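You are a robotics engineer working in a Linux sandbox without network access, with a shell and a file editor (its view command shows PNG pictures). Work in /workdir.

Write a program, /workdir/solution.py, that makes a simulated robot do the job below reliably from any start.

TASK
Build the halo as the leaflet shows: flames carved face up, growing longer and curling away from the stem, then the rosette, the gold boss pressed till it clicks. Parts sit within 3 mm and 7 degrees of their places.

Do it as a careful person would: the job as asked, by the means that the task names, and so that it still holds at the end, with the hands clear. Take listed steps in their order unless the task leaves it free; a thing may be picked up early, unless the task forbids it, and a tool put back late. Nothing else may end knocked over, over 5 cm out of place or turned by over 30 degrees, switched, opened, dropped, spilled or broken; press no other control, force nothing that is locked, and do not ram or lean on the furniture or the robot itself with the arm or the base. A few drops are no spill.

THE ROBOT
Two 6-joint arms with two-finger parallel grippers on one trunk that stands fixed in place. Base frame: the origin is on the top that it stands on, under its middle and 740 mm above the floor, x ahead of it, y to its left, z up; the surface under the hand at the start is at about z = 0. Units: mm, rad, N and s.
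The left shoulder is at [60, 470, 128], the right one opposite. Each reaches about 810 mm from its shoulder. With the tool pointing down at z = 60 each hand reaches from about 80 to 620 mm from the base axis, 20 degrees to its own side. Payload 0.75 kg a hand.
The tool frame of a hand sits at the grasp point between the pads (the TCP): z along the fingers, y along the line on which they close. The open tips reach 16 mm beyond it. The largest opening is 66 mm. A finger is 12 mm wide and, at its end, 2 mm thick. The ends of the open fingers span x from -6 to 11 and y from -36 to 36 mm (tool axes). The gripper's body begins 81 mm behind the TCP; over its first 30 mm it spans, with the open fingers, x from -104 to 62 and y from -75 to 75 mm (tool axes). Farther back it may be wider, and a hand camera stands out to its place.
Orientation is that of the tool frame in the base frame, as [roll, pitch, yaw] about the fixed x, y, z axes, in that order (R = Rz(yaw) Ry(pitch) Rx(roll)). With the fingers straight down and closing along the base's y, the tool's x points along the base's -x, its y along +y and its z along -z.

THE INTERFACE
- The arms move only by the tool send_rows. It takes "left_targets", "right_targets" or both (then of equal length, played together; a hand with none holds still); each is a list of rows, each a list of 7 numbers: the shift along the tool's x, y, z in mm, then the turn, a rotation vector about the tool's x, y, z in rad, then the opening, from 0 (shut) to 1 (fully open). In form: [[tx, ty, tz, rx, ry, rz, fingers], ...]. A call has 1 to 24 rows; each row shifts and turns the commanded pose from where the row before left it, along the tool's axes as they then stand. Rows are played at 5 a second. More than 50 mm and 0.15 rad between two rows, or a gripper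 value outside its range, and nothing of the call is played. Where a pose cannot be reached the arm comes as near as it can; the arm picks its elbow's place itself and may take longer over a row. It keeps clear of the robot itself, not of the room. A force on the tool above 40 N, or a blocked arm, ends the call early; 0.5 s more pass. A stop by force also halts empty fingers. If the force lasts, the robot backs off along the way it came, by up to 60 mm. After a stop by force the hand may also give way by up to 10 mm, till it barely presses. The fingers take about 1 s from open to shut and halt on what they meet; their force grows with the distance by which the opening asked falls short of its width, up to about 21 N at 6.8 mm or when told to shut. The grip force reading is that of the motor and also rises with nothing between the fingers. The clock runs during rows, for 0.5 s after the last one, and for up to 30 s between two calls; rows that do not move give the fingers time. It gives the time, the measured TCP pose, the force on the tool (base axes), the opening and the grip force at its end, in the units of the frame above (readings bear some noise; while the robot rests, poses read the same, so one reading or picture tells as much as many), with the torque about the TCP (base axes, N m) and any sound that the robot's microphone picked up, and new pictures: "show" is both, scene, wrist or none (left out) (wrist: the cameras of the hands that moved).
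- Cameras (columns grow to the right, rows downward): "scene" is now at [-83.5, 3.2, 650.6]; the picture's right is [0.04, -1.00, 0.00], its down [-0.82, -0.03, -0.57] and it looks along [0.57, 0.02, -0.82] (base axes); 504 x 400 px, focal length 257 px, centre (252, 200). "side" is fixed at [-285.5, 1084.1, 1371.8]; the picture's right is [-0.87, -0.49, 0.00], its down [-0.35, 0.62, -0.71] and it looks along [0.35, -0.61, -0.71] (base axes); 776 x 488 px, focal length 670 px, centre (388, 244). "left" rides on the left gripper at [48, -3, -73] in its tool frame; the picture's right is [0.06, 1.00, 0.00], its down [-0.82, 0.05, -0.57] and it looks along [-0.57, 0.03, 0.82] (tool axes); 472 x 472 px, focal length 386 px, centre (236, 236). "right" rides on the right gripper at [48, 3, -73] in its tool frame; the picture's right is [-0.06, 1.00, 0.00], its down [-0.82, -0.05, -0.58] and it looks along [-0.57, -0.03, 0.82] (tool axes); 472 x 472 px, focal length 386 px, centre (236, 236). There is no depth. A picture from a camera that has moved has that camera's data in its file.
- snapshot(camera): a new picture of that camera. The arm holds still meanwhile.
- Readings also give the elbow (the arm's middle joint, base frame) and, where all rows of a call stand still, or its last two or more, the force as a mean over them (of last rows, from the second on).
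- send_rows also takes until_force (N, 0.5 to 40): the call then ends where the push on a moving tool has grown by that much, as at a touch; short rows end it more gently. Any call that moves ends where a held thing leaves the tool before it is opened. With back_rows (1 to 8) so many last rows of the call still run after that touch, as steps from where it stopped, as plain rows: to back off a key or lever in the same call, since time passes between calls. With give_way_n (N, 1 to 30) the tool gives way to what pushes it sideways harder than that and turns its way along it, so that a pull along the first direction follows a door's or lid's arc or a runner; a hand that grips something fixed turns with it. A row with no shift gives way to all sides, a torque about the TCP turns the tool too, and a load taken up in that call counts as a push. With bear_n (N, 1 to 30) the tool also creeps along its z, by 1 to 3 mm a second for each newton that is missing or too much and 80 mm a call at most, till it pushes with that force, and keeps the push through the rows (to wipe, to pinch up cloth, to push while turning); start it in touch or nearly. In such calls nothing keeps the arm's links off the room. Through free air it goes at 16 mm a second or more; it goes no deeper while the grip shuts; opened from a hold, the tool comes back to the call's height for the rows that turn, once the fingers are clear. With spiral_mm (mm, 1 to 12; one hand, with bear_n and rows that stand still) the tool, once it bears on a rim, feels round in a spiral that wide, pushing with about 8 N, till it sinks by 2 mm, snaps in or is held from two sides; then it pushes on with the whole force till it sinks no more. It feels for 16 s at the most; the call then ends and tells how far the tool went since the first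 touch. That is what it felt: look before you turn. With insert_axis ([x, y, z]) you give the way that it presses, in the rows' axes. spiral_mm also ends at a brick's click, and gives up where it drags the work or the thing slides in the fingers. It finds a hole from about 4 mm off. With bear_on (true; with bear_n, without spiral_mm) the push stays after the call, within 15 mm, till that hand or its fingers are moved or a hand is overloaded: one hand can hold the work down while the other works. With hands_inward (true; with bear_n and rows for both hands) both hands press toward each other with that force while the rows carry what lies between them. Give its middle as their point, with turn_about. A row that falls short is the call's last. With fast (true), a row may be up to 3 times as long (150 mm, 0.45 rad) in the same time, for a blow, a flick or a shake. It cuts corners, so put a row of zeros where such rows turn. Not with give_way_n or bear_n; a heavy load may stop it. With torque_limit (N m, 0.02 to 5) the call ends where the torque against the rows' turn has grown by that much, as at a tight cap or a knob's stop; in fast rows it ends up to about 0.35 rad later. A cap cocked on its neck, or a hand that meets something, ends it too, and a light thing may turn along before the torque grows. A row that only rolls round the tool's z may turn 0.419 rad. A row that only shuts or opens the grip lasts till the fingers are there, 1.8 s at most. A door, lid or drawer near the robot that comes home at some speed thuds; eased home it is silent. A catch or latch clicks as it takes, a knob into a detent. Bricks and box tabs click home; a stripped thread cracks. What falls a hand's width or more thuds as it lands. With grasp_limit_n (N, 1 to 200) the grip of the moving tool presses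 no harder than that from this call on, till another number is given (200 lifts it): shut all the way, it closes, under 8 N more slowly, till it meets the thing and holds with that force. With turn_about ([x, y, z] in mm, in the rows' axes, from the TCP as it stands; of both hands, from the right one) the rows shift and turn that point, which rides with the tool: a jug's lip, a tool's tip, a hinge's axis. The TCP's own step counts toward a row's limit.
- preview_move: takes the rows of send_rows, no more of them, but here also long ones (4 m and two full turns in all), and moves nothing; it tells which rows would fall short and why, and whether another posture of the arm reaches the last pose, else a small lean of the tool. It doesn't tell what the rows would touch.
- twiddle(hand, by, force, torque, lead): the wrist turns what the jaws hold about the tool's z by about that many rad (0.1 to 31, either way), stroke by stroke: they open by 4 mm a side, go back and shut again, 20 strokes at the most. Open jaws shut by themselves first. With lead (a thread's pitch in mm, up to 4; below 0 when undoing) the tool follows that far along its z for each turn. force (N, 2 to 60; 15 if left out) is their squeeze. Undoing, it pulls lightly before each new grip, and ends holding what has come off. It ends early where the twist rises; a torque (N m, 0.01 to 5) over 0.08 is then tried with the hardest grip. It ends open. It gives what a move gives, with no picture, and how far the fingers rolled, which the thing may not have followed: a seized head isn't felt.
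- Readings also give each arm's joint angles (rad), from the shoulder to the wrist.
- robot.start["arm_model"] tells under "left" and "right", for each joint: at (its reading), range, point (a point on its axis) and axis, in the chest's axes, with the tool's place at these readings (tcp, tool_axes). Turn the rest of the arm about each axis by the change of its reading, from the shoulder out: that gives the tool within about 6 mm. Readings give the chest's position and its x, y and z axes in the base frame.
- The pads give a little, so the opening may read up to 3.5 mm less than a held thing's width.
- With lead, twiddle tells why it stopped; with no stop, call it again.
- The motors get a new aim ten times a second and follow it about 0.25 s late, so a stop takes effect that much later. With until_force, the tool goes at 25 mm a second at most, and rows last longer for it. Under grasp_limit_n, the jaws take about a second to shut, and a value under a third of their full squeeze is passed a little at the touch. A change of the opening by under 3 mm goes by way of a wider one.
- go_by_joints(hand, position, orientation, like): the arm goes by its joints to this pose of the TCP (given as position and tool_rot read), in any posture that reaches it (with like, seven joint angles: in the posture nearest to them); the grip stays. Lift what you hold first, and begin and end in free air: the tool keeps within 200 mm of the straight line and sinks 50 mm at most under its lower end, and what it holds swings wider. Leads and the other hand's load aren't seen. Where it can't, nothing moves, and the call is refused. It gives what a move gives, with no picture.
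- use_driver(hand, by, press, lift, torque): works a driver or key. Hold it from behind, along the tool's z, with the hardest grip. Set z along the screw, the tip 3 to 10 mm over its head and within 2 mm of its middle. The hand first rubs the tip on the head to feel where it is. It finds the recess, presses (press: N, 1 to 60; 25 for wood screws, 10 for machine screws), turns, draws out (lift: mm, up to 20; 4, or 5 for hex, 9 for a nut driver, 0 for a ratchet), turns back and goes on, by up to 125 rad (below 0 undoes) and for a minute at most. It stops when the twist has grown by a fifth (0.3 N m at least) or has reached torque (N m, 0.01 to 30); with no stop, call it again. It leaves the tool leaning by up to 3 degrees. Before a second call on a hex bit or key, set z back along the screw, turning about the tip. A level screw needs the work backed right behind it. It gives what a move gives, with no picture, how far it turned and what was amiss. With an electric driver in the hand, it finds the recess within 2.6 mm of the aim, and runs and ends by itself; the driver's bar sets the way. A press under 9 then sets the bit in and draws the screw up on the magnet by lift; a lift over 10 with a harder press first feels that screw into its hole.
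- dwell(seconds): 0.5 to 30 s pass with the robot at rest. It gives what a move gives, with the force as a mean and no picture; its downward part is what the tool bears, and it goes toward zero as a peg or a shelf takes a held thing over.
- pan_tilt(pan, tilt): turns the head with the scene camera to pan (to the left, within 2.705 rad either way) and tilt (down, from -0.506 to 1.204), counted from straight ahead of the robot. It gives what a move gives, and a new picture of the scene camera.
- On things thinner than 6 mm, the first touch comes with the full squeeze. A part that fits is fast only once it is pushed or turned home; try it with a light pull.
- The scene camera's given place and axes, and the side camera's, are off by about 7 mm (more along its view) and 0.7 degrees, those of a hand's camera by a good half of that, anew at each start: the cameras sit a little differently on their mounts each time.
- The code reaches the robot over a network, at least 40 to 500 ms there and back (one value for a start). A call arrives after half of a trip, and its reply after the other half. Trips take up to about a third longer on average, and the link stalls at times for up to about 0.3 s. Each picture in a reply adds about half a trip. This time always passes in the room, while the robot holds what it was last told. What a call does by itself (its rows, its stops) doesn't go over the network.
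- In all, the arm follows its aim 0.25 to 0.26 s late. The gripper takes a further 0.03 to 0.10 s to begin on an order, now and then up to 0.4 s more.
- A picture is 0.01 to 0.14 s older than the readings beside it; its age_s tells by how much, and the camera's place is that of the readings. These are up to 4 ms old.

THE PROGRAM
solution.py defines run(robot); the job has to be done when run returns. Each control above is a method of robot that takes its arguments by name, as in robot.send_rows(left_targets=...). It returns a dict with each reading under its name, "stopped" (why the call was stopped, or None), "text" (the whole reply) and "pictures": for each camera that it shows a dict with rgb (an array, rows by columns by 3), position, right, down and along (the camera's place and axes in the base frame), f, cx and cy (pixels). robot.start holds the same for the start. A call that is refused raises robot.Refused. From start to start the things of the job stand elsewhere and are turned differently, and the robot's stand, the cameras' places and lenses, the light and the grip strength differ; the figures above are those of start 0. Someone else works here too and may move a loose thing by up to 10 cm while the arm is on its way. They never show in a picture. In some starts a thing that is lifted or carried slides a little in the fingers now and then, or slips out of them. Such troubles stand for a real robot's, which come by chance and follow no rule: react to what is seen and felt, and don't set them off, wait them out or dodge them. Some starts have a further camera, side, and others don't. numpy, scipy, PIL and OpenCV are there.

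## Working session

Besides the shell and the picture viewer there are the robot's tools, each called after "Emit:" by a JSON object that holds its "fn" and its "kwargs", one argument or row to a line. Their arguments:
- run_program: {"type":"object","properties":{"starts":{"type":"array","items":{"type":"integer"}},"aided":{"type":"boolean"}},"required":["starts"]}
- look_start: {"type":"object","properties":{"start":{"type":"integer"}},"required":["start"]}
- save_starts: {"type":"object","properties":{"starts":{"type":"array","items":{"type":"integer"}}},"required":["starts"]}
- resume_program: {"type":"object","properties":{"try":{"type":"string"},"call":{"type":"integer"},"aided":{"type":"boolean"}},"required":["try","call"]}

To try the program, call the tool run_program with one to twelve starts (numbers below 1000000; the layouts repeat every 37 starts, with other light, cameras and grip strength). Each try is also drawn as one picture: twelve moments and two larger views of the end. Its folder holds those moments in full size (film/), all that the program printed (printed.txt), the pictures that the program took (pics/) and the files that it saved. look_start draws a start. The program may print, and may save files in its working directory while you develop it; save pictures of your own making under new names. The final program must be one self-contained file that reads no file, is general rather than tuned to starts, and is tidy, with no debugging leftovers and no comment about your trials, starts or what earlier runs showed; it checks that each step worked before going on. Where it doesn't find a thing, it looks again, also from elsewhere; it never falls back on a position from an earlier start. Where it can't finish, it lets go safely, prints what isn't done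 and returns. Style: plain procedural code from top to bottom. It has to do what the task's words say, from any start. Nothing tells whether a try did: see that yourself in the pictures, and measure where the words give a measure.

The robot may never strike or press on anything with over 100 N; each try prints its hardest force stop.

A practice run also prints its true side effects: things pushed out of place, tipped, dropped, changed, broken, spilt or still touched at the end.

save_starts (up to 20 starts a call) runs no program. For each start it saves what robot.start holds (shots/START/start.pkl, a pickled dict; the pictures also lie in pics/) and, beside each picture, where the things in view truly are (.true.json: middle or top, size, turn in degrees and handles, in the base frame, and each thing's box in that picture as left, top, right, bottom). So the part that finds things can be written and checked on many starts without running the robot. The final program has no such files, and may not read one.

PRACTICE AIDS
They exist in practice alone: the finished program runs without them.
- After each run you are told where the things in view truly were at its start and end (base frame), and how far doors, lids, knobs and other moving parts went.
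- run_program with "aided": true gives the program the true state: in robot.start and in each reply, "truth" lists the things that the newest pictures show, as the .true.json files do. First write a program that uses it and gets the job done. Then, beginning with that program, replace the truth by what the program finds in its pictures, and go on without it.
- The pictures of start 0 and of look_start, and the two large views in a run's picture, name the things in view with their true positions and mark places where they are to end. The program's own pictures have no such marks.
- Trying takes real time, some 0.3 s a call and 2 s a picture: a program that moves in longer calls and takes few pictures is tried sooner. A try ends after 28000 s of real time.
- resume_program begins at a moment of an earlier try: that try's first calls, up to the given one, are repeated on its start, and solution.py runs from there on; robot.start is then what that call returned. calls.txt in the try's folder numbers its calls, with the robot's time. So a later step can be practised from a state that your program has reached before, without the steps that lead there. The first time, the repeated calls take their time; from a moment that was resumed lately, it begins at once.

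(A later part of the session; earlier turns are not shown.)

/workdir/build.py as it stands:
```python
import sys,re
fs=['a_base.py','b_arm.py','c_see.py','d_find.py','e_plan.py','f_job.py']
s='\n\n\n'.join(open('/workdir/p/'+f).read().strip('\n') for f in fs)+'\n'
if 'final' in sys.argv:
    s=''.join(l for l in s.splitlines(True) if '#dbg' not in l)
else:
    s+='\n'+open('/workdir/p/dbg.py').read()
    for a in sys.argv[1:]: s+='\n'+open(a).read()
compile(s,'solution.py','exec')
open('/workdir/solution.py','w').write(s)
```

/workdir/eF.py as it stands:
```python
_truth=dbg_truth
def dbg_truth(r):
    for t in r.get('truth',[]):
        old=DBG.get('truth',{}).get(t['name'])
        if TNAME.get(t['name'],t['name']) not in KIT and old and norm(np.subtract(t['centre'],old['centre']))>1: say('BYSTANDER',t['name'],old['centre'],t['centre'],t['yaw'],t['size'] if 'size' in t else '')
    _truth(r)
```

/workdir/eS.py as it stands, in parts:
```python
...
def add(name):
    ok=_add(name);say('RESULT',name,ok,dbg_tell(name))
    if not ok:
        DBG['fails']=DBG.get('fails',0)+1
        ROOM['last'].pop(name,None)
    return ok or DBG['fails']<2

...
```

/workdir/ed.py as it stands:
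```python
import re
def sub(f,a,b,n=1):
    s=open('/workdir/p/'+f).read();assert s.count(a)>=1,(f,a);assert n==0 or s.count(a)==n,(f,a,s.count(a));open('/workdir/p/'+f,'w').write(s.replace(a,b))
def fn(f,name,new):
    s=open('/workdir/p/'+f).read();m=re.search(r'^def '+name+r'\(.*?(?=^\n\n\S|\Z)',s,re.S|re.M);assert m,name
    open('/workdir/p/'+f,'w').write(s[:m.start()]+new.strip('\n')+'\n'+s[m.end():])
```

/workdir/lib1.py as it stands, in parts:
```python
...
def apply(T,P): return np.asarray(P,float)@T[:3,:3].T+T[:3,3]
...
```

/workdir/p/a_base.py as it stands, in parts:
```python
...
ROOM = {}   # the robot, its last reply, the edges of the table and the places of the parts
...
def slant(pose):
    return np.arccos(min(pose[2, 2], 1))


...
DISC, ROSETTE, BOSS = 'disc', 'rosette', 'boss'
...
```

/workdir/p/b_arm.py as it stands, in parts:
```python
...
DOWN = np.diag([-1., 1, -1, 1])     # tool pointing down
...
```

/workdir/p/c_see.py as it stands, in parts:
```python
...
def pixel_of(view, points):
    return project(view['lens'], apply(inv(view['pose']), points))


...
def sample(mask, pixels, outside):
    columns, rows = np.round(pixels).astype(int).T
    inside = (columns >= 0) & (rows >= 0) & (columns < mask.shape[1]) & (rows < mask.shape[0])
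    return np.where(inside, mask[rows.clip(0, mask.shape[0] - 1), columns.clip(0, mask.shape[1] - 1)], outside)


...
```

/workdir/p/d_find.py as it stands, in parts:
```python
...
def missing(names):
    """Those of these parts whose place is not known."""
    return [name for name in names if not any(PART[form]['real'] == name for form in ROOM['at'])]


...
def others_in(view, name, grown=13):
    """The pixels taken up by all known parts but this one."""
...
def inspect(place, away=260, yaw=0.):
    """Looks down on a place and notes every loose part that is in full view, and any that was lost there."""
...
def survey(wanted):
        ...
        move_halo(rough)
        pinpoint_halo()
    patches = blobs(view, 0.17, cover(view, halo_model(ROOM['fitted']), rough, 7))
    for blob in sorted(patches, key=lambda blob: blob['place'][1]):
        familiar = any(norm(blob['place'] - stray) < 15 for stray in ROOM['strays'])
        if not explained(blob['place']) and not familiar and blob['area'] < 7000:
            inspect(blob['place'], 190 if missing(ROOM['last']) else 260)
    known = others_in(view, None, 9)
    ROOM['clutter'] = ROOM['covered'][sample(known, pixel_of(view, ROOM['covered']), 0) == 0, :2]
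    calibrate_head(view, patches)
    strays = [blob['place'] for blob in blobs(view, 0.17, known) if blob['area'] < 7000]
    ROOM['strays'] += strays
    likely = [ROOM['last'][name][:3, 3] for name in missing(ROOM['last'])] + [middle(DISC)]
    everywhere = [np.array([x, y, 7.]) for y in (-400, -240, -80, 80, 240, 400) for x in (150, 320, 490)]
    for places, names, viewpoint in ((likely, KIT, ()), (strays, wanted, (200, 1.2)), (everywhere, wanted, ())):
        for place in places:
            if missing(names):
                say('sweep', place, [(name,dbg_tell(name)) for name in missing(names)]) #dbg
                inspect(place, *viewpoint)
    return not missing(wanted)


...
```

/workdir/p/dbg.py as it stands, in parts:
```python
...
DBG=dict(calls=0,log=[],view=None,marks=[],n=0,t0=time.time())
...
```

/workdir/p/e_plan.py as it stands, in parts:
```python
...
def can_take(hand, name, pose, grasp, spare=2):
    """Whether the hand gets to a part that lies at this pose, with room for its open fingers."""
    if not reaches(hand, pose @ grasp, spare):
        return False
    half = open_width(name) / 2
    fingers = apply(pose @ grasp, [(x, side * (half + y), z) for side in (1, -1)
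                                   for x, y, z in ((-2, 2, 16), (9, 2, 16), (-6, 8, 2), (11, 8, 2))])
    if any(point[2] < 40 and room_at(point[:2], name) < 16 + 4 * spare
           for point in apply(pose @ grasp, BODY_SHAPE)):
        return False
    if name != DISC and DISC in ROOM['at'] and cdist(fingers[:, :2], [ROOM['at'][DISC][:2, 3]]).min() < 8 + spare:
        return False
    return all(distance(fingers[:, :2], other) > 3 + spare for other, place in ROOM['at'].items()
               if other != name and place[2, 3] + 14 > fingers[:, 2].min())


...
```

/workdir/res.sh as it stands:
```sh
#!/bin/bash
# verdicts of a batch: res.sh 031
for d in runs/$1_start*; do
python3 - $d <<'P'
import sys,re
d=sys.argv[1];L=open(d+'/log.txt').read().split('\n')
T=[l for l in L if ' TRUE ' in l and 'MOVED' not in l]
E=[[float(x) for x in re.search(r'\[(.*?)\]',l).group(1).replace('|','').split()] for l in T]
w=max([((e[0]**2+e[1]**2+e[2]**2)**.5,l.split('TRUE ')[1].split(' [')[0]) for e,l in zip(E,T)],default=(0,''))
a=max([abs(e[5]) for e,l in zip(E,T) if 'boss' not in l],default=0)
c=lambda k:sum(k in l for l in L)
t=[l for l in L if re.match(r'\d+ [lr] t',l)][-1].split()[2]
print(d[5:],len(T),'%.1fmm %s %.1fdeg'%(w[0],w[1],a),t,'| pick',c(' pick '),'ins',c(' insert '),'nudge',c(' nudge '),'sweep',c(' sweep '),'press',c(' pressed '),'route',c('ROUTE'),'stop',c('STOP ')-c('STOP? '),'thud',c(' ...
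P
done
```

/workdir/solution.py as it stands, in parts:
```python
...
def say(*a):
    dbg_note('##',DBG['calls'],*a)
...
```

View /tmp/m.png

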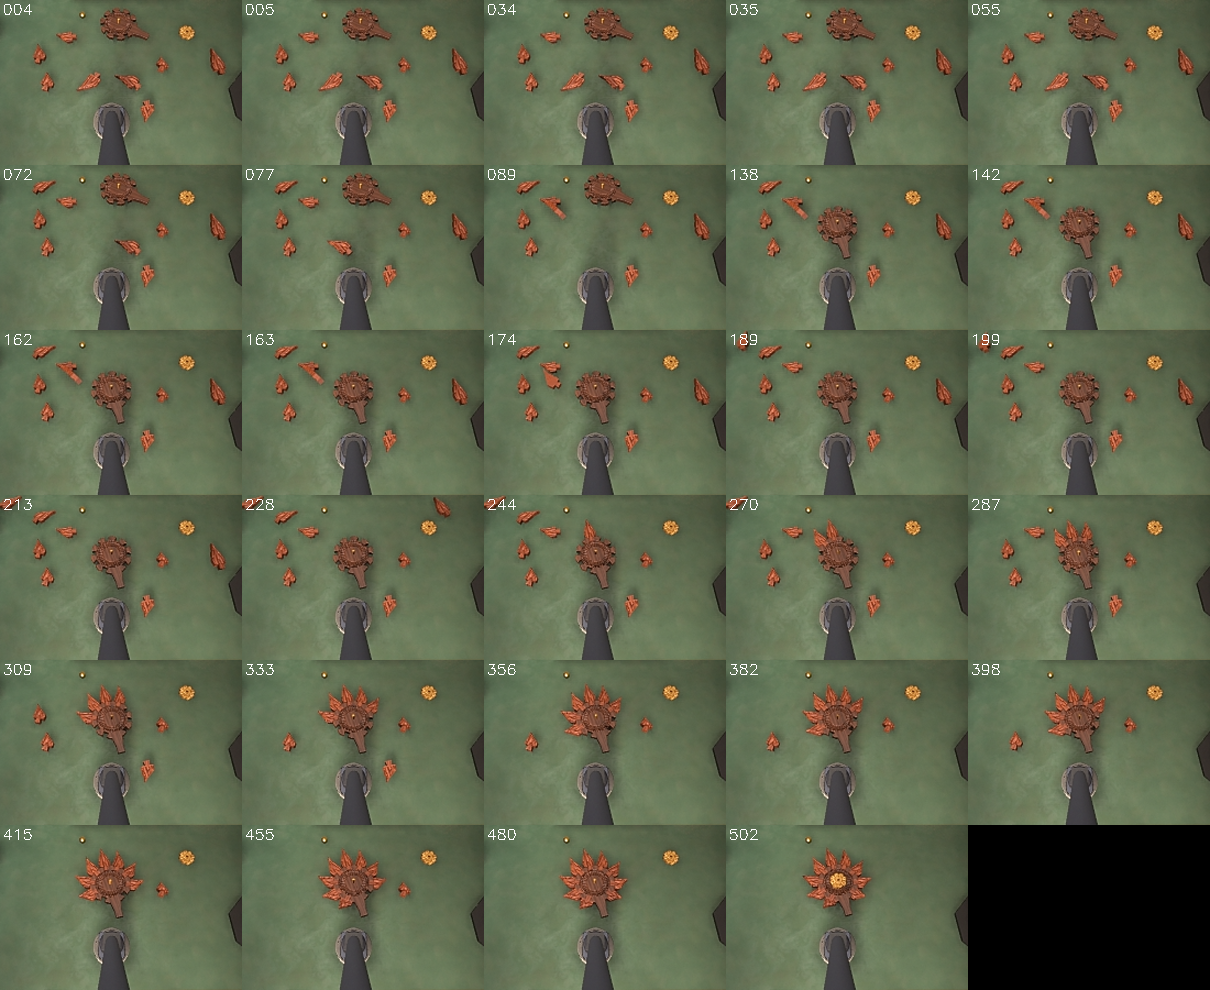

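```bash
cd /workdir && cp -r p p_old49 && cat > /tmp/e52.py <<'EOF'
from ed import *
sub('e_plan.py','''    if name != DISC and DISC in ROOM['at'] and cdist(''','''    shanks = apply(pose @ grasp, [(-15, side * (half + y), -20) for side in (1, -1) for y in (0, 20)])
    if slant(grasp @ DOWN) > 0.7 and cdist(shanks[:, :2], ROOM['clutter']).min() < 12 + 2 * spare:
        return False
    if name != DISC and DISC in ROOM['at'] and cdist(''')
sub('d_find.py','''    ROOM['clutter'] = ROOM['covered'][sample(known, pixel_of(view, ROOM['covered']), 0) == 0, :2]
''','')
sub('d_find.py','''                inspect(place, *viewpoint)
    return not missing(wanted)''','''                inspect(place, *viewpoint)
    ROOM['clutter'] = ROOM['covered'][sample(others_in(view, None, 9), pixel_of(view, ROOM['covered']), 0) == 0, :2]
    return not missing(wanted)''')
EOF
PYTHONPATH=$PYTHONPATH:/workdir python3 /tmp/e52.py; grep -n "clutter\|room_at(" p/*.py | cut -c1-140; python3 - <<'EOF'
s=open('/workdir/eS.py').read()
s=s.replace("""    if not ok:
        DBG['fails']=DBG.get('fails',0)+1
        ROOM['last'].pop(name,None)
    return ok or DBG['fails']<2""","    return ok")
open('/workdir/eS.py','w').write(s)
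EOF
python3 build.py eS.py eF.py
```

```text
p/d_find.py:322:    ROOM['clutter'] = ROOM['covered'][sample(others_in(view, None, 9), pixel_of(view, ROOM['covered']), 0) == 0, :2]
p/e_plan.py:41:    if any(point[2] < 40 and room_at(point[:2], name) < 16 + 4 * spare
p/e_plan.py:45:    if slant(grasp @ DOWN) > 0.7 and cdist(shanks[:, :2], ROOM['clutter']).min() < 12 + 2 * spare:
p/e_plan.py:125:def room_at(point, name):
p/e_plan.py:128:               + [cdist([point], ROOM['clutter']).min()])
p/e_plan.py:138:        if (len(spots) < 120 and norm(p - site[:2, 3]) > 165 + size and room_at(p, name) > size + 22
p/f_job.py:185:    steps.sort(key=lambda step: -min(room_at((top + step)[:2], name), 60)
p/f_job.py:198:    ways.sort(key=lambda way: -min(room_at((place + 60 * way)[:2], None), 40) - 0.2 * way[:2] @ (place[:2] - peg))
```

Emit:
{"fn": "run_program", "kwargs": {
  "starts": [303,308,35,20],
  "aided": true
}}

```text
start 303: the program ran to its end; ended at 2002 s after 619 calls; force stops 0; side effects: none; picture: runs/051_start303/film.png
truly, at the start (base frame, mm): halo disc middle [332.0, 51.0, 19.0], turned -87.0 degrees; crown flame middle [163.0, -38.0, 8.0], turned -141.0 degrees; left long flame middle [214.0, 286.0, 8.0], turned 171.0 degrees; right long flame middle [328.0, -159.0, 8.0], turned 101.0 degrees; left medium flame middle [455.0, 397.0, 8.0], turned -177.0 degrees; right medium flame middle [101.0, 71.0, 8.0], turned -69.0 degrees; left short flame middle [419.0, -357.0, 8.0], turned -171.0 degrees; right short flame middle [221.0, 392.0, 8.0], turned -165.0 degrees; left tiny flame middle [347.0, 217.0, 8.0], turned -47.0 degrees; right tiny flame middle [167.0, -189.0, 8.0], turned 166.0 degrees; lotus rosette middle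 [317.0, -307.0, 7.0], turned 11.0 degrees; gold boss middle [163.0, 114.0, 9.0], turned 92.0 degrees; halo leaflet middle [576.0, -44.0, 133.0], turned -91.0 degrees
truly, at the end (base frame, mm): halo disc middle [223.0, 11.0, 19.0], turned 140.0 degrees; crown flame middle [144.0, -85.0, 8.0], turned -129.0 degrees; left long flame middle [197.0, -100.0, 8.0], turned -93.0 degrees; right long flame middle [119.0, -35.0, 8.0], turned -166.0 degrees; left medium flame middle [251.0, -82.0, 8.0], turned -58.0 degrees; right medium flame middle [126.0, 21.0, 8.0], turned 158.0 degrees; left short flame middle [281.0, -39.0, 8.0], turned -22.0 degrees; right short flame middle [163.0, 58.0, 8.0], turned 123.0 degrees; left tiny flame middle [279.0, 9.0, 8.0], turned 15.0 degrees; right tiny flame middle [210.0, 66.0, 8.0], turned 87.0 degrees; lotus rosette middle [207.0, -9.0, 23.0], turned 50.0 degrees; gold boss middle [207.0, -9.0, 38.0], turned 157.0 degrees; bud finial middle [240.0, 450.0, 21.0], turned -90.0 degrees; lantern roof middle [365.0, 545.0, 32.0], turned -90.0 degrees; battery candle middle [240.0, 650.0, 31.0], turned -90.0 degrees; lantern base middle [335.0, 790.0, 20.0], turned -90.0 degrees
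The disc has slipped out of the fingers.
The disc has slipped out of the fingers.
The crown flame has slipped out of the fingers.
The left long flame has slipped out of the fingers.
The right long flame has slipped out of the fingers.
The left medium flame has slipped out of the fingers.
The right medium flame has slipped out of the fingers.
The left short flame has slipped out of the fingers.
The right short flame has slipped out of the fingers.
The left tiny flame has slipped out of the fingers.
The right tiny flame has slipped out of the fingers.
The rosette has slipped out of the fingers.
The boss has slipped out of the fingers.
The halo is built and the boss has clicked.

start 308: the program ran to its end; ended at 2751 s after 736 calls; force stops 0; side effects: none; picture: runs/051_start308/film.png
truly, at the start (base frame, mm): halo disc middle [334.0, -51.0, 19.0], turned -29.0 degrees; crown flame middle [196.0, -348.0, 8.0], turned 9.0 degrees; left long flame middle [119.0, 67.0, 8.0], turned 148.0 degrees; right long flame middle [131.0, -55.0, 8.0], turned 44.0 degrees; left medium flame middle [288.0, 156.0, 8.0], turned 100.0 degrees; right medium flame middle [225.0, 237.0, 8.0], turned -10.0 degrees; left short flame middle [33.0, -108.0, 8.0], turned -169.0 degrees; right short flame middle [126.0, 198.0, 8.0], turned -15.0 degrees; left tiny flame middle [513.0, 249.0, 8.0], turned -20.0 degrees; right tiny flame middle [184.0, -168.0, 8.0], turned -24.0 degrees; lotus rosette middle [310.0, -270.0, 7.0], turned -40.0 degrees; gold boss middle [388.0, 106.0, 9.0], turned 50.0 degrees; halo leaflet middle [569.0, -60.0, 133.0], turned -90.0 degrees; bud finial middle [190.0, 400.0, 21.0], turned -90.0 degrees
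truly, at the end (base frame, mm): halo disc middle [182.0, -2.0, 19.0], turned -74.0 degrees; crown flame middle [301.0, 32.0, 8.0], turned 15.0 degrees; left long flame middle [266.0, 75.0, 8.0], turned 52.0 degrees; right long flame middle [294.0, -23.0, 8.0], turned -21.0 degrees; left medium flame middle [211.0, 90.0, 8.0], turned 88.0 degrees; right medium flame middle [256.0, -65.0, 8.0], turned -57.0 degrees; left short flame middle [162.0, 72.0, 8.0], turned 124.0 degrees; right short flame middle [206.0, -75.0, 8.0], turned -91.0 degrees; left tiny flame middle [137.0, 31.0, 8.0], turned 161.0 degrees; right tiny flame middle [162.0, -55.0, 8.0], turned -127.0 degrees; lotus rosette middle [207.0, 5.0, 23.0], turned 17.0 degrees; gold boss middle [207.0, 5.0, 38.0], turned 97.0 degrees; lantern roof middle [315.0, 495.0, 32.0], turned -90.0 degrees; bud finial middle [190.0, 400.0, 21.0], turned -90.0 degrees; battery candle middle [190.0, 600.0, 31.0], turned -90.0 degrees; lantern base middle [285.0, 740.0, 20.0], turned -90.0 degrees
The disc has slipped out of the fingers.
The crown flame has slipped out of the fingers.
The left long flame has slipped out of the fingers.
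The right long flame has slipped out of the fingers.
The left medium flame has slipped out of the fingers.
The left medium flame has slipped out of the fingers.
The right medium flame has slipped out of the fingers.
The right medium flame has slipped out of the fingers.
The left short flame has slipped out of the fingers.
The right short flame has slipped out of the fingers.
The right short flame did not go in and is laid down again.
The left tiny flame has slipped out of the fingers.
The right tiny flame has slipped out of the fingers.
The rosette has slipped out of the fingers.
The boss has slipped out of the fingers.
The halo is built and the boss has clicked.

start 35: the program ran to its end; ended at 2425 s after 726 calls; force stops 0; side effects: none; picture: runs/051_start35/film.png
truly, at the start (base frame, mm): halo disc middle [133.0, -112.0, 19.0], turned 91.0 degrees; crown flame middle [372.0, -534.0, 8.0], turned -179.0 degrees; left long flame middle [464.0, -4.0, 8.0], turned -162.0 degrees; right long flame middle [325.0, -265.0, 8.0], turned 88.0 degrees; left medium flame middle [222.0, 19.0, 8.0], turned -114.0 degrees; right medium flame middle [579.0, 51.0, 8.0], turned 179.0 degrees; left short flame middle [379.0, -358.0, 8.0], turned -176.0 degrees; right short flame middle [366.0, 20.0, 8.0], turned 66.0 degrees; left tiny flame middle [451.0, -86.0, 8.0], turned 130.0 degrees; right tiny flame middle [288.0, -165.0, 8.0], turned -133.0 degrees; lotus rosette middle [131.0, -237.0, 7.0], turned 37.0 degrees; gold boss middle [181.0, 205.0, 9.0], turned 12.0 degrees; lantern base middle [335.0, 590.0, 20.0], turned -90.0 degrees; lantern roof middle [365.0, 345.0, 32.0], turned -90.0 degrees; battery candle middle [240.0, 450.0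, 31.0], turned -90.0 degrees; lantern leaflet middle [619.0, 590.0, 133.0], turned -90.0 degrees
truly, at the end (base frame, mm): halo disc middle [189.0, -9.0, 19.0], turned -36.0 degrees; crown flame middle [262.0, 92.0, 8.0], turned 55.0 degrees; left long flame middle [209.0, 104.0, 8.0], turned 90.0 degrees; right long flame middle [291.0, 44.0, 8.0], turned 19.0 degrees; left medium flame middle [156.0, 83.0, 8.0], turned 125.0 degrees; right medium flame middle [287.0, -13.0, 8.0], turned -18.0 degrees; left short flame middle [129.0, 39.0, 8.0], turned 161.0 degrees; right short flame middle [252.0, -52.0, 8.0], turned -54.0 degrees; left tiny flame middle [133.0, -9.0, 8.0], turned -163.0 degrees; right tiny flame middle [205.0, -62.0, 8.0], turned -90.0 degrees; lotus rosette middle [205.0, 12.0, 23.0], turned 54.0 degrees; gold boss middle [205.0, 12.0, 38.0], turned -37.0 degrees; battery candle middle [240.0, 450.0, 31.0], turned -90.0 degrees; lantern roof middle [365.0, 345.0, 32.0], turned -90.0 degrees; lantern base middle [335.0, 590.0, 20.0], turned -90.0 degrees; bud finial middle [240.0, 250.0, 21.0], turned -90.0 degrees
The disc has slipped out of the fingers.
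The crown flame has slipped out of the fingers.
The left long flame has slipped out of the fingers.
The right long flame has slipped out of the fingers.
The left medium flame has slipped out of the fingers.
The right medium flame has slipped out of the fingers.
The left short flame has slipped out of the fingers.
The right short flame has slipped out of the fingers.
The left tiny flame has slipped out of the fingers.
The right tiny flame has slipped out of the fingers.
The rosette has slipped out of the fingers.
The boss has slipped out of the fingers.
The halo is built and the boss has clicked.

start 20: the program ran to its end; ended at 2816 s after 808 calls; force stops 0; side effects: none; picture: runs/051_start20/film.png
truly, at the start (base frame, mm): halo disc middle [216.0, -131.0, 19.0], turned 1.0 degrees; crown flame middle [352.0, -446.0, 8.0], turned 122.0 degrees; left long flame middle [272.0, 91.0, 8.0], turned 121.0 degrees; right long flame middle [381.0, -179.0, 8.0], turned -91.0 degrees; left medium flame middle [354.0, 319.0, 8.0], turned 158.0 degrees; right medium flame middle [96.0, -8.0, 8.0], turned -95.0 degrees; left short flame middle [305.0, -293.0, 8.0], turned 128.0 degrees; right short flame middle [376.0, 188.0, 8.0], turned -155.0 degrees; left tiny flame middle [396.0, 103.0, 8.0], turned -125.0 degrees; right tiny flame middle [70.0, -268.0, 8.0], turned -158.0 degrees; lotus rosette middle [440.0, -295.0, 7.0], turned -76.0 degrees; gold boss middle [351.0, -79.0, 9.0], turned 89.0 degrees; lantern roof middle [365.0, 495.0, 32.0], turned -90.0 degrees; bud finial middle [240.0, 400.0, 21.0], turned -90.0 degrees; battery candle middle [240.0, 600.0, 31.0], turned -90.0 degrees; lantern leaflet middle [618.0, 740.0, 133.0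], turned -90.0 degrees
truly, at the end (base frame, mm): halo disc middle [199.0, -13.0, 19.0], turned -39.0 degrees; crown flame middle [276.0, 84.0, 8.0], turned 51.0 degrees; left long flame middle [223.0, 99.0, 8.0], turned 87.0 degrees; right long flame middle [302.0, 36.0, 8.0], turned 15.0 degrees; left medium flame middle [169.0, 80.0, 8.0], turned 123.0 degrees; right medium flame middle [296.0, -21.0, 8.0], turned -22.0 degrees; left short flame middle [140.0, 37.0, 8.0], turned 160.0 degrees; right short flame middle [260.0, -59.0, 8.0], turned -57.0 degrees; left tiny flame middle [143.0, -11.0, 8.0], turned -164.0 degrees; right tiny flame middle [213.0, -67.0, 8.0], turned -93.0 degrees; lotus rosette middle [215.0, 8.0, 23.0], turned 51.0 degrees; gold boss middle [215.0, 8.0, 38.0], turned 95.0 degrees; lantern roof middle [365.0, 495.0, 32.0], turned -90.0 degrees; bud finial middle [240.0, 400.0, 21.0], turned -90.0 degrees; battery candle middle [240.0, 600.0, 31.0], turned -90.0 degrees; lantern base middle [335.0, 740.0, 20.0], turned -90.0 degrees
The disc has slipped out of the fingers.
The crown flame has slipped out of the fingers.
The left long flame has slipped out of the fingers.
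The right long flame has slipped out of the fingers.
The left medium flame has slipped out of the fingers.
The right medium flame has slipped out of the fingers.
The right medium flame has slipped out of the fingers.
The left short flame has slipped out of the fingers.
The right short flame has slipped out of the fingers.
The right short flame did not go in and is laid down again.
The left tiny flame has slipped out of the fingers.
The right tiny flame has slipped out of the fingers.
The rosette has slipped out of the fingers.
The boss has slipped out of the fingers.
The halo is built and the boss has clicked.
```

```bash
cd /workdir && bash res.sh 051 | grep 051_ | cut -c1-150; grep -hE "turn up|BYSTANDER|pick .*(face down|on side)" runs/051_start*/log.txt | cut -c1-70; python3 build.py final; grep -c "dbg\|say(" solution.py; awk 'length>120' solution.py; cp solution.py solution_052.py; python3 - <<'EOF'
import ast,builtins
s=open('/workdir/solution.py').read();t=ast.parse(s)
names={n.id for n in ast.walk(t) if isinstance(n,ast.Name) and isinstance(n.ctx,ast.Load)}
defs={n.name for n in ast.walk(t) if isinstance(n,ast.FunctionDef)}
stores={n.id for n in ast.walk(t) if isinstance(n,ast.Name) and isinstance(n.ctx,ast.Store)}|{a.arg for n in ast.walk(t) if isinstance(n,ast.arguments) for a in n.args+[x for x in (n.vararg,n.kwarg) if x]}
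imps={(a.asname or a.name) for n in ast.walk(t) if isinstance(n,(ast.Import,ast.ImportFrom)) for a in n.names}
print('unused',(defs|stores|imps)-names,'undefined',names-defs-stores-imps-set(dir(builtins)),'open' in names,len(s.splitlines()))
EOF
```

```text
051_start20 11 1.9mm right long flame 1.0deg t2816 | pick 33 ins 24 nudge 1 sweep 78 press 2 route 0 stop 1 thud 0 pop 0 []  of the fingers.
051_start303 11 1.4mm left short flame 1.0deg t2002 | pick 34 ins 22 nudge 1 sweep 14 press 2 route 0 stop 0 thud 0 pop 0 []  of the fingers.
051_start308 11 1.3mm left medium flame 1.0deg t2750 | pick 38 ins 23 nudge 1 sweep 42 press 2 route 0 stop 1 thud 0 pop 0 []  of the fingers.
051_start35 11 1.1mm left long flame 1.0deg t2424 | pick 39 ins 22 nudge 2 sweep 14 press 0 route 0 stop -1 thud 0 pop 0 []  of the fingers.
## 159 turn up left long flame on edge 1 left [247.0 222.5 0.0 | 0.0 0
## 168 pick left long flame face down left [27.0 1.2 15.6 | 0.0 43.0 0
## 171 turn up left long flame face down left [234.3 216.8 0.0 | 0.0 0
## 572 pick boss face down left [13.5 0.0 18.1 | 0.0 43.0 0.0]
## 575 turn up boss face down left [150.0 170.0 0.0 | 0.0 0.0 6.9] [-1
## 584 pick boss on side left [15.5 0.0 17.1 | 0.0 43.0 0.0]
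## 587 turn up boss on side left [143.1 169.2 0.0 | 0.0 0.0 6.9] [-1.7
## 159 pick left long flame face down right [10.0 1.2 18.5 | 0.0 0.0 1
## 172 pick left long flame face down right [27.0 1.2 15.6 | 0.0 43.0 
## 176 turn up left long flame face down right [331.1 -162.1 0.0 | 0.0
## 585 pick right tiny flame face down right [18.6 -1.2 15.6 | 0.0 43.
## 588 turn up right tiny flame face down right [155.7 -195.6 0.0 | 0.
## 674 pick boss face down left [11.7 6.7 18.1 | -11.2 42.0 28.6]
## 679 turn up boss face down left [270.0 170.0 0.0 | -0.0 -0.0 -135.2
## 690 pick boss on side left [5.5 0.0 20.0 | 0.0 0.0 0.0]
## 701 pick boss on side left [15.5 0.0 17.1 | 0.0 43.0 0.0]
## 705 turn up boss on side left [275.0 174.9 0.0 | -0.0 -0.0 -135.2] 
## 190 pick left long flame face down left [10.0 1.2 18.5 | 0.0 0.0 18
## 201 pick left long flame face down left [27.0 1.2 15.6 | 0.0 43.0 0
## 205 turn up left long flame face down left [407.9 179.9 0.0 | -0.0 
## 313 pick left medium flame face down left [7.0 -1.0 22.3 | -0.0 -12
## 325 pick left medium flame face down left [23.9 1.2 15.6 | 0.0 43.0
## 329 turn up left medium flame face down left [344.6 176.7 0.0 | -0.
## 474 turn up right short flame on edge 5 right [342.0 -228.7 0.0 | 0
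## 675 pick boss face down left [6.7 11.7 18.1 | -22.5 38.9 57.1]
## 679 turn up boss face down left [270.0 190.0 0.0 | 0.0 0.0 -53.1] [
## 688 pick boss on side left [15.5 0.0 17.1 | 0.0 43.0 0.0]
## 691 turn up boss on side left [296.9 191.1 0.0 | -0.0 -0.0 -170.9] 
0
unused {'_', 'run'} undefined {'refusal'} False 1940
```

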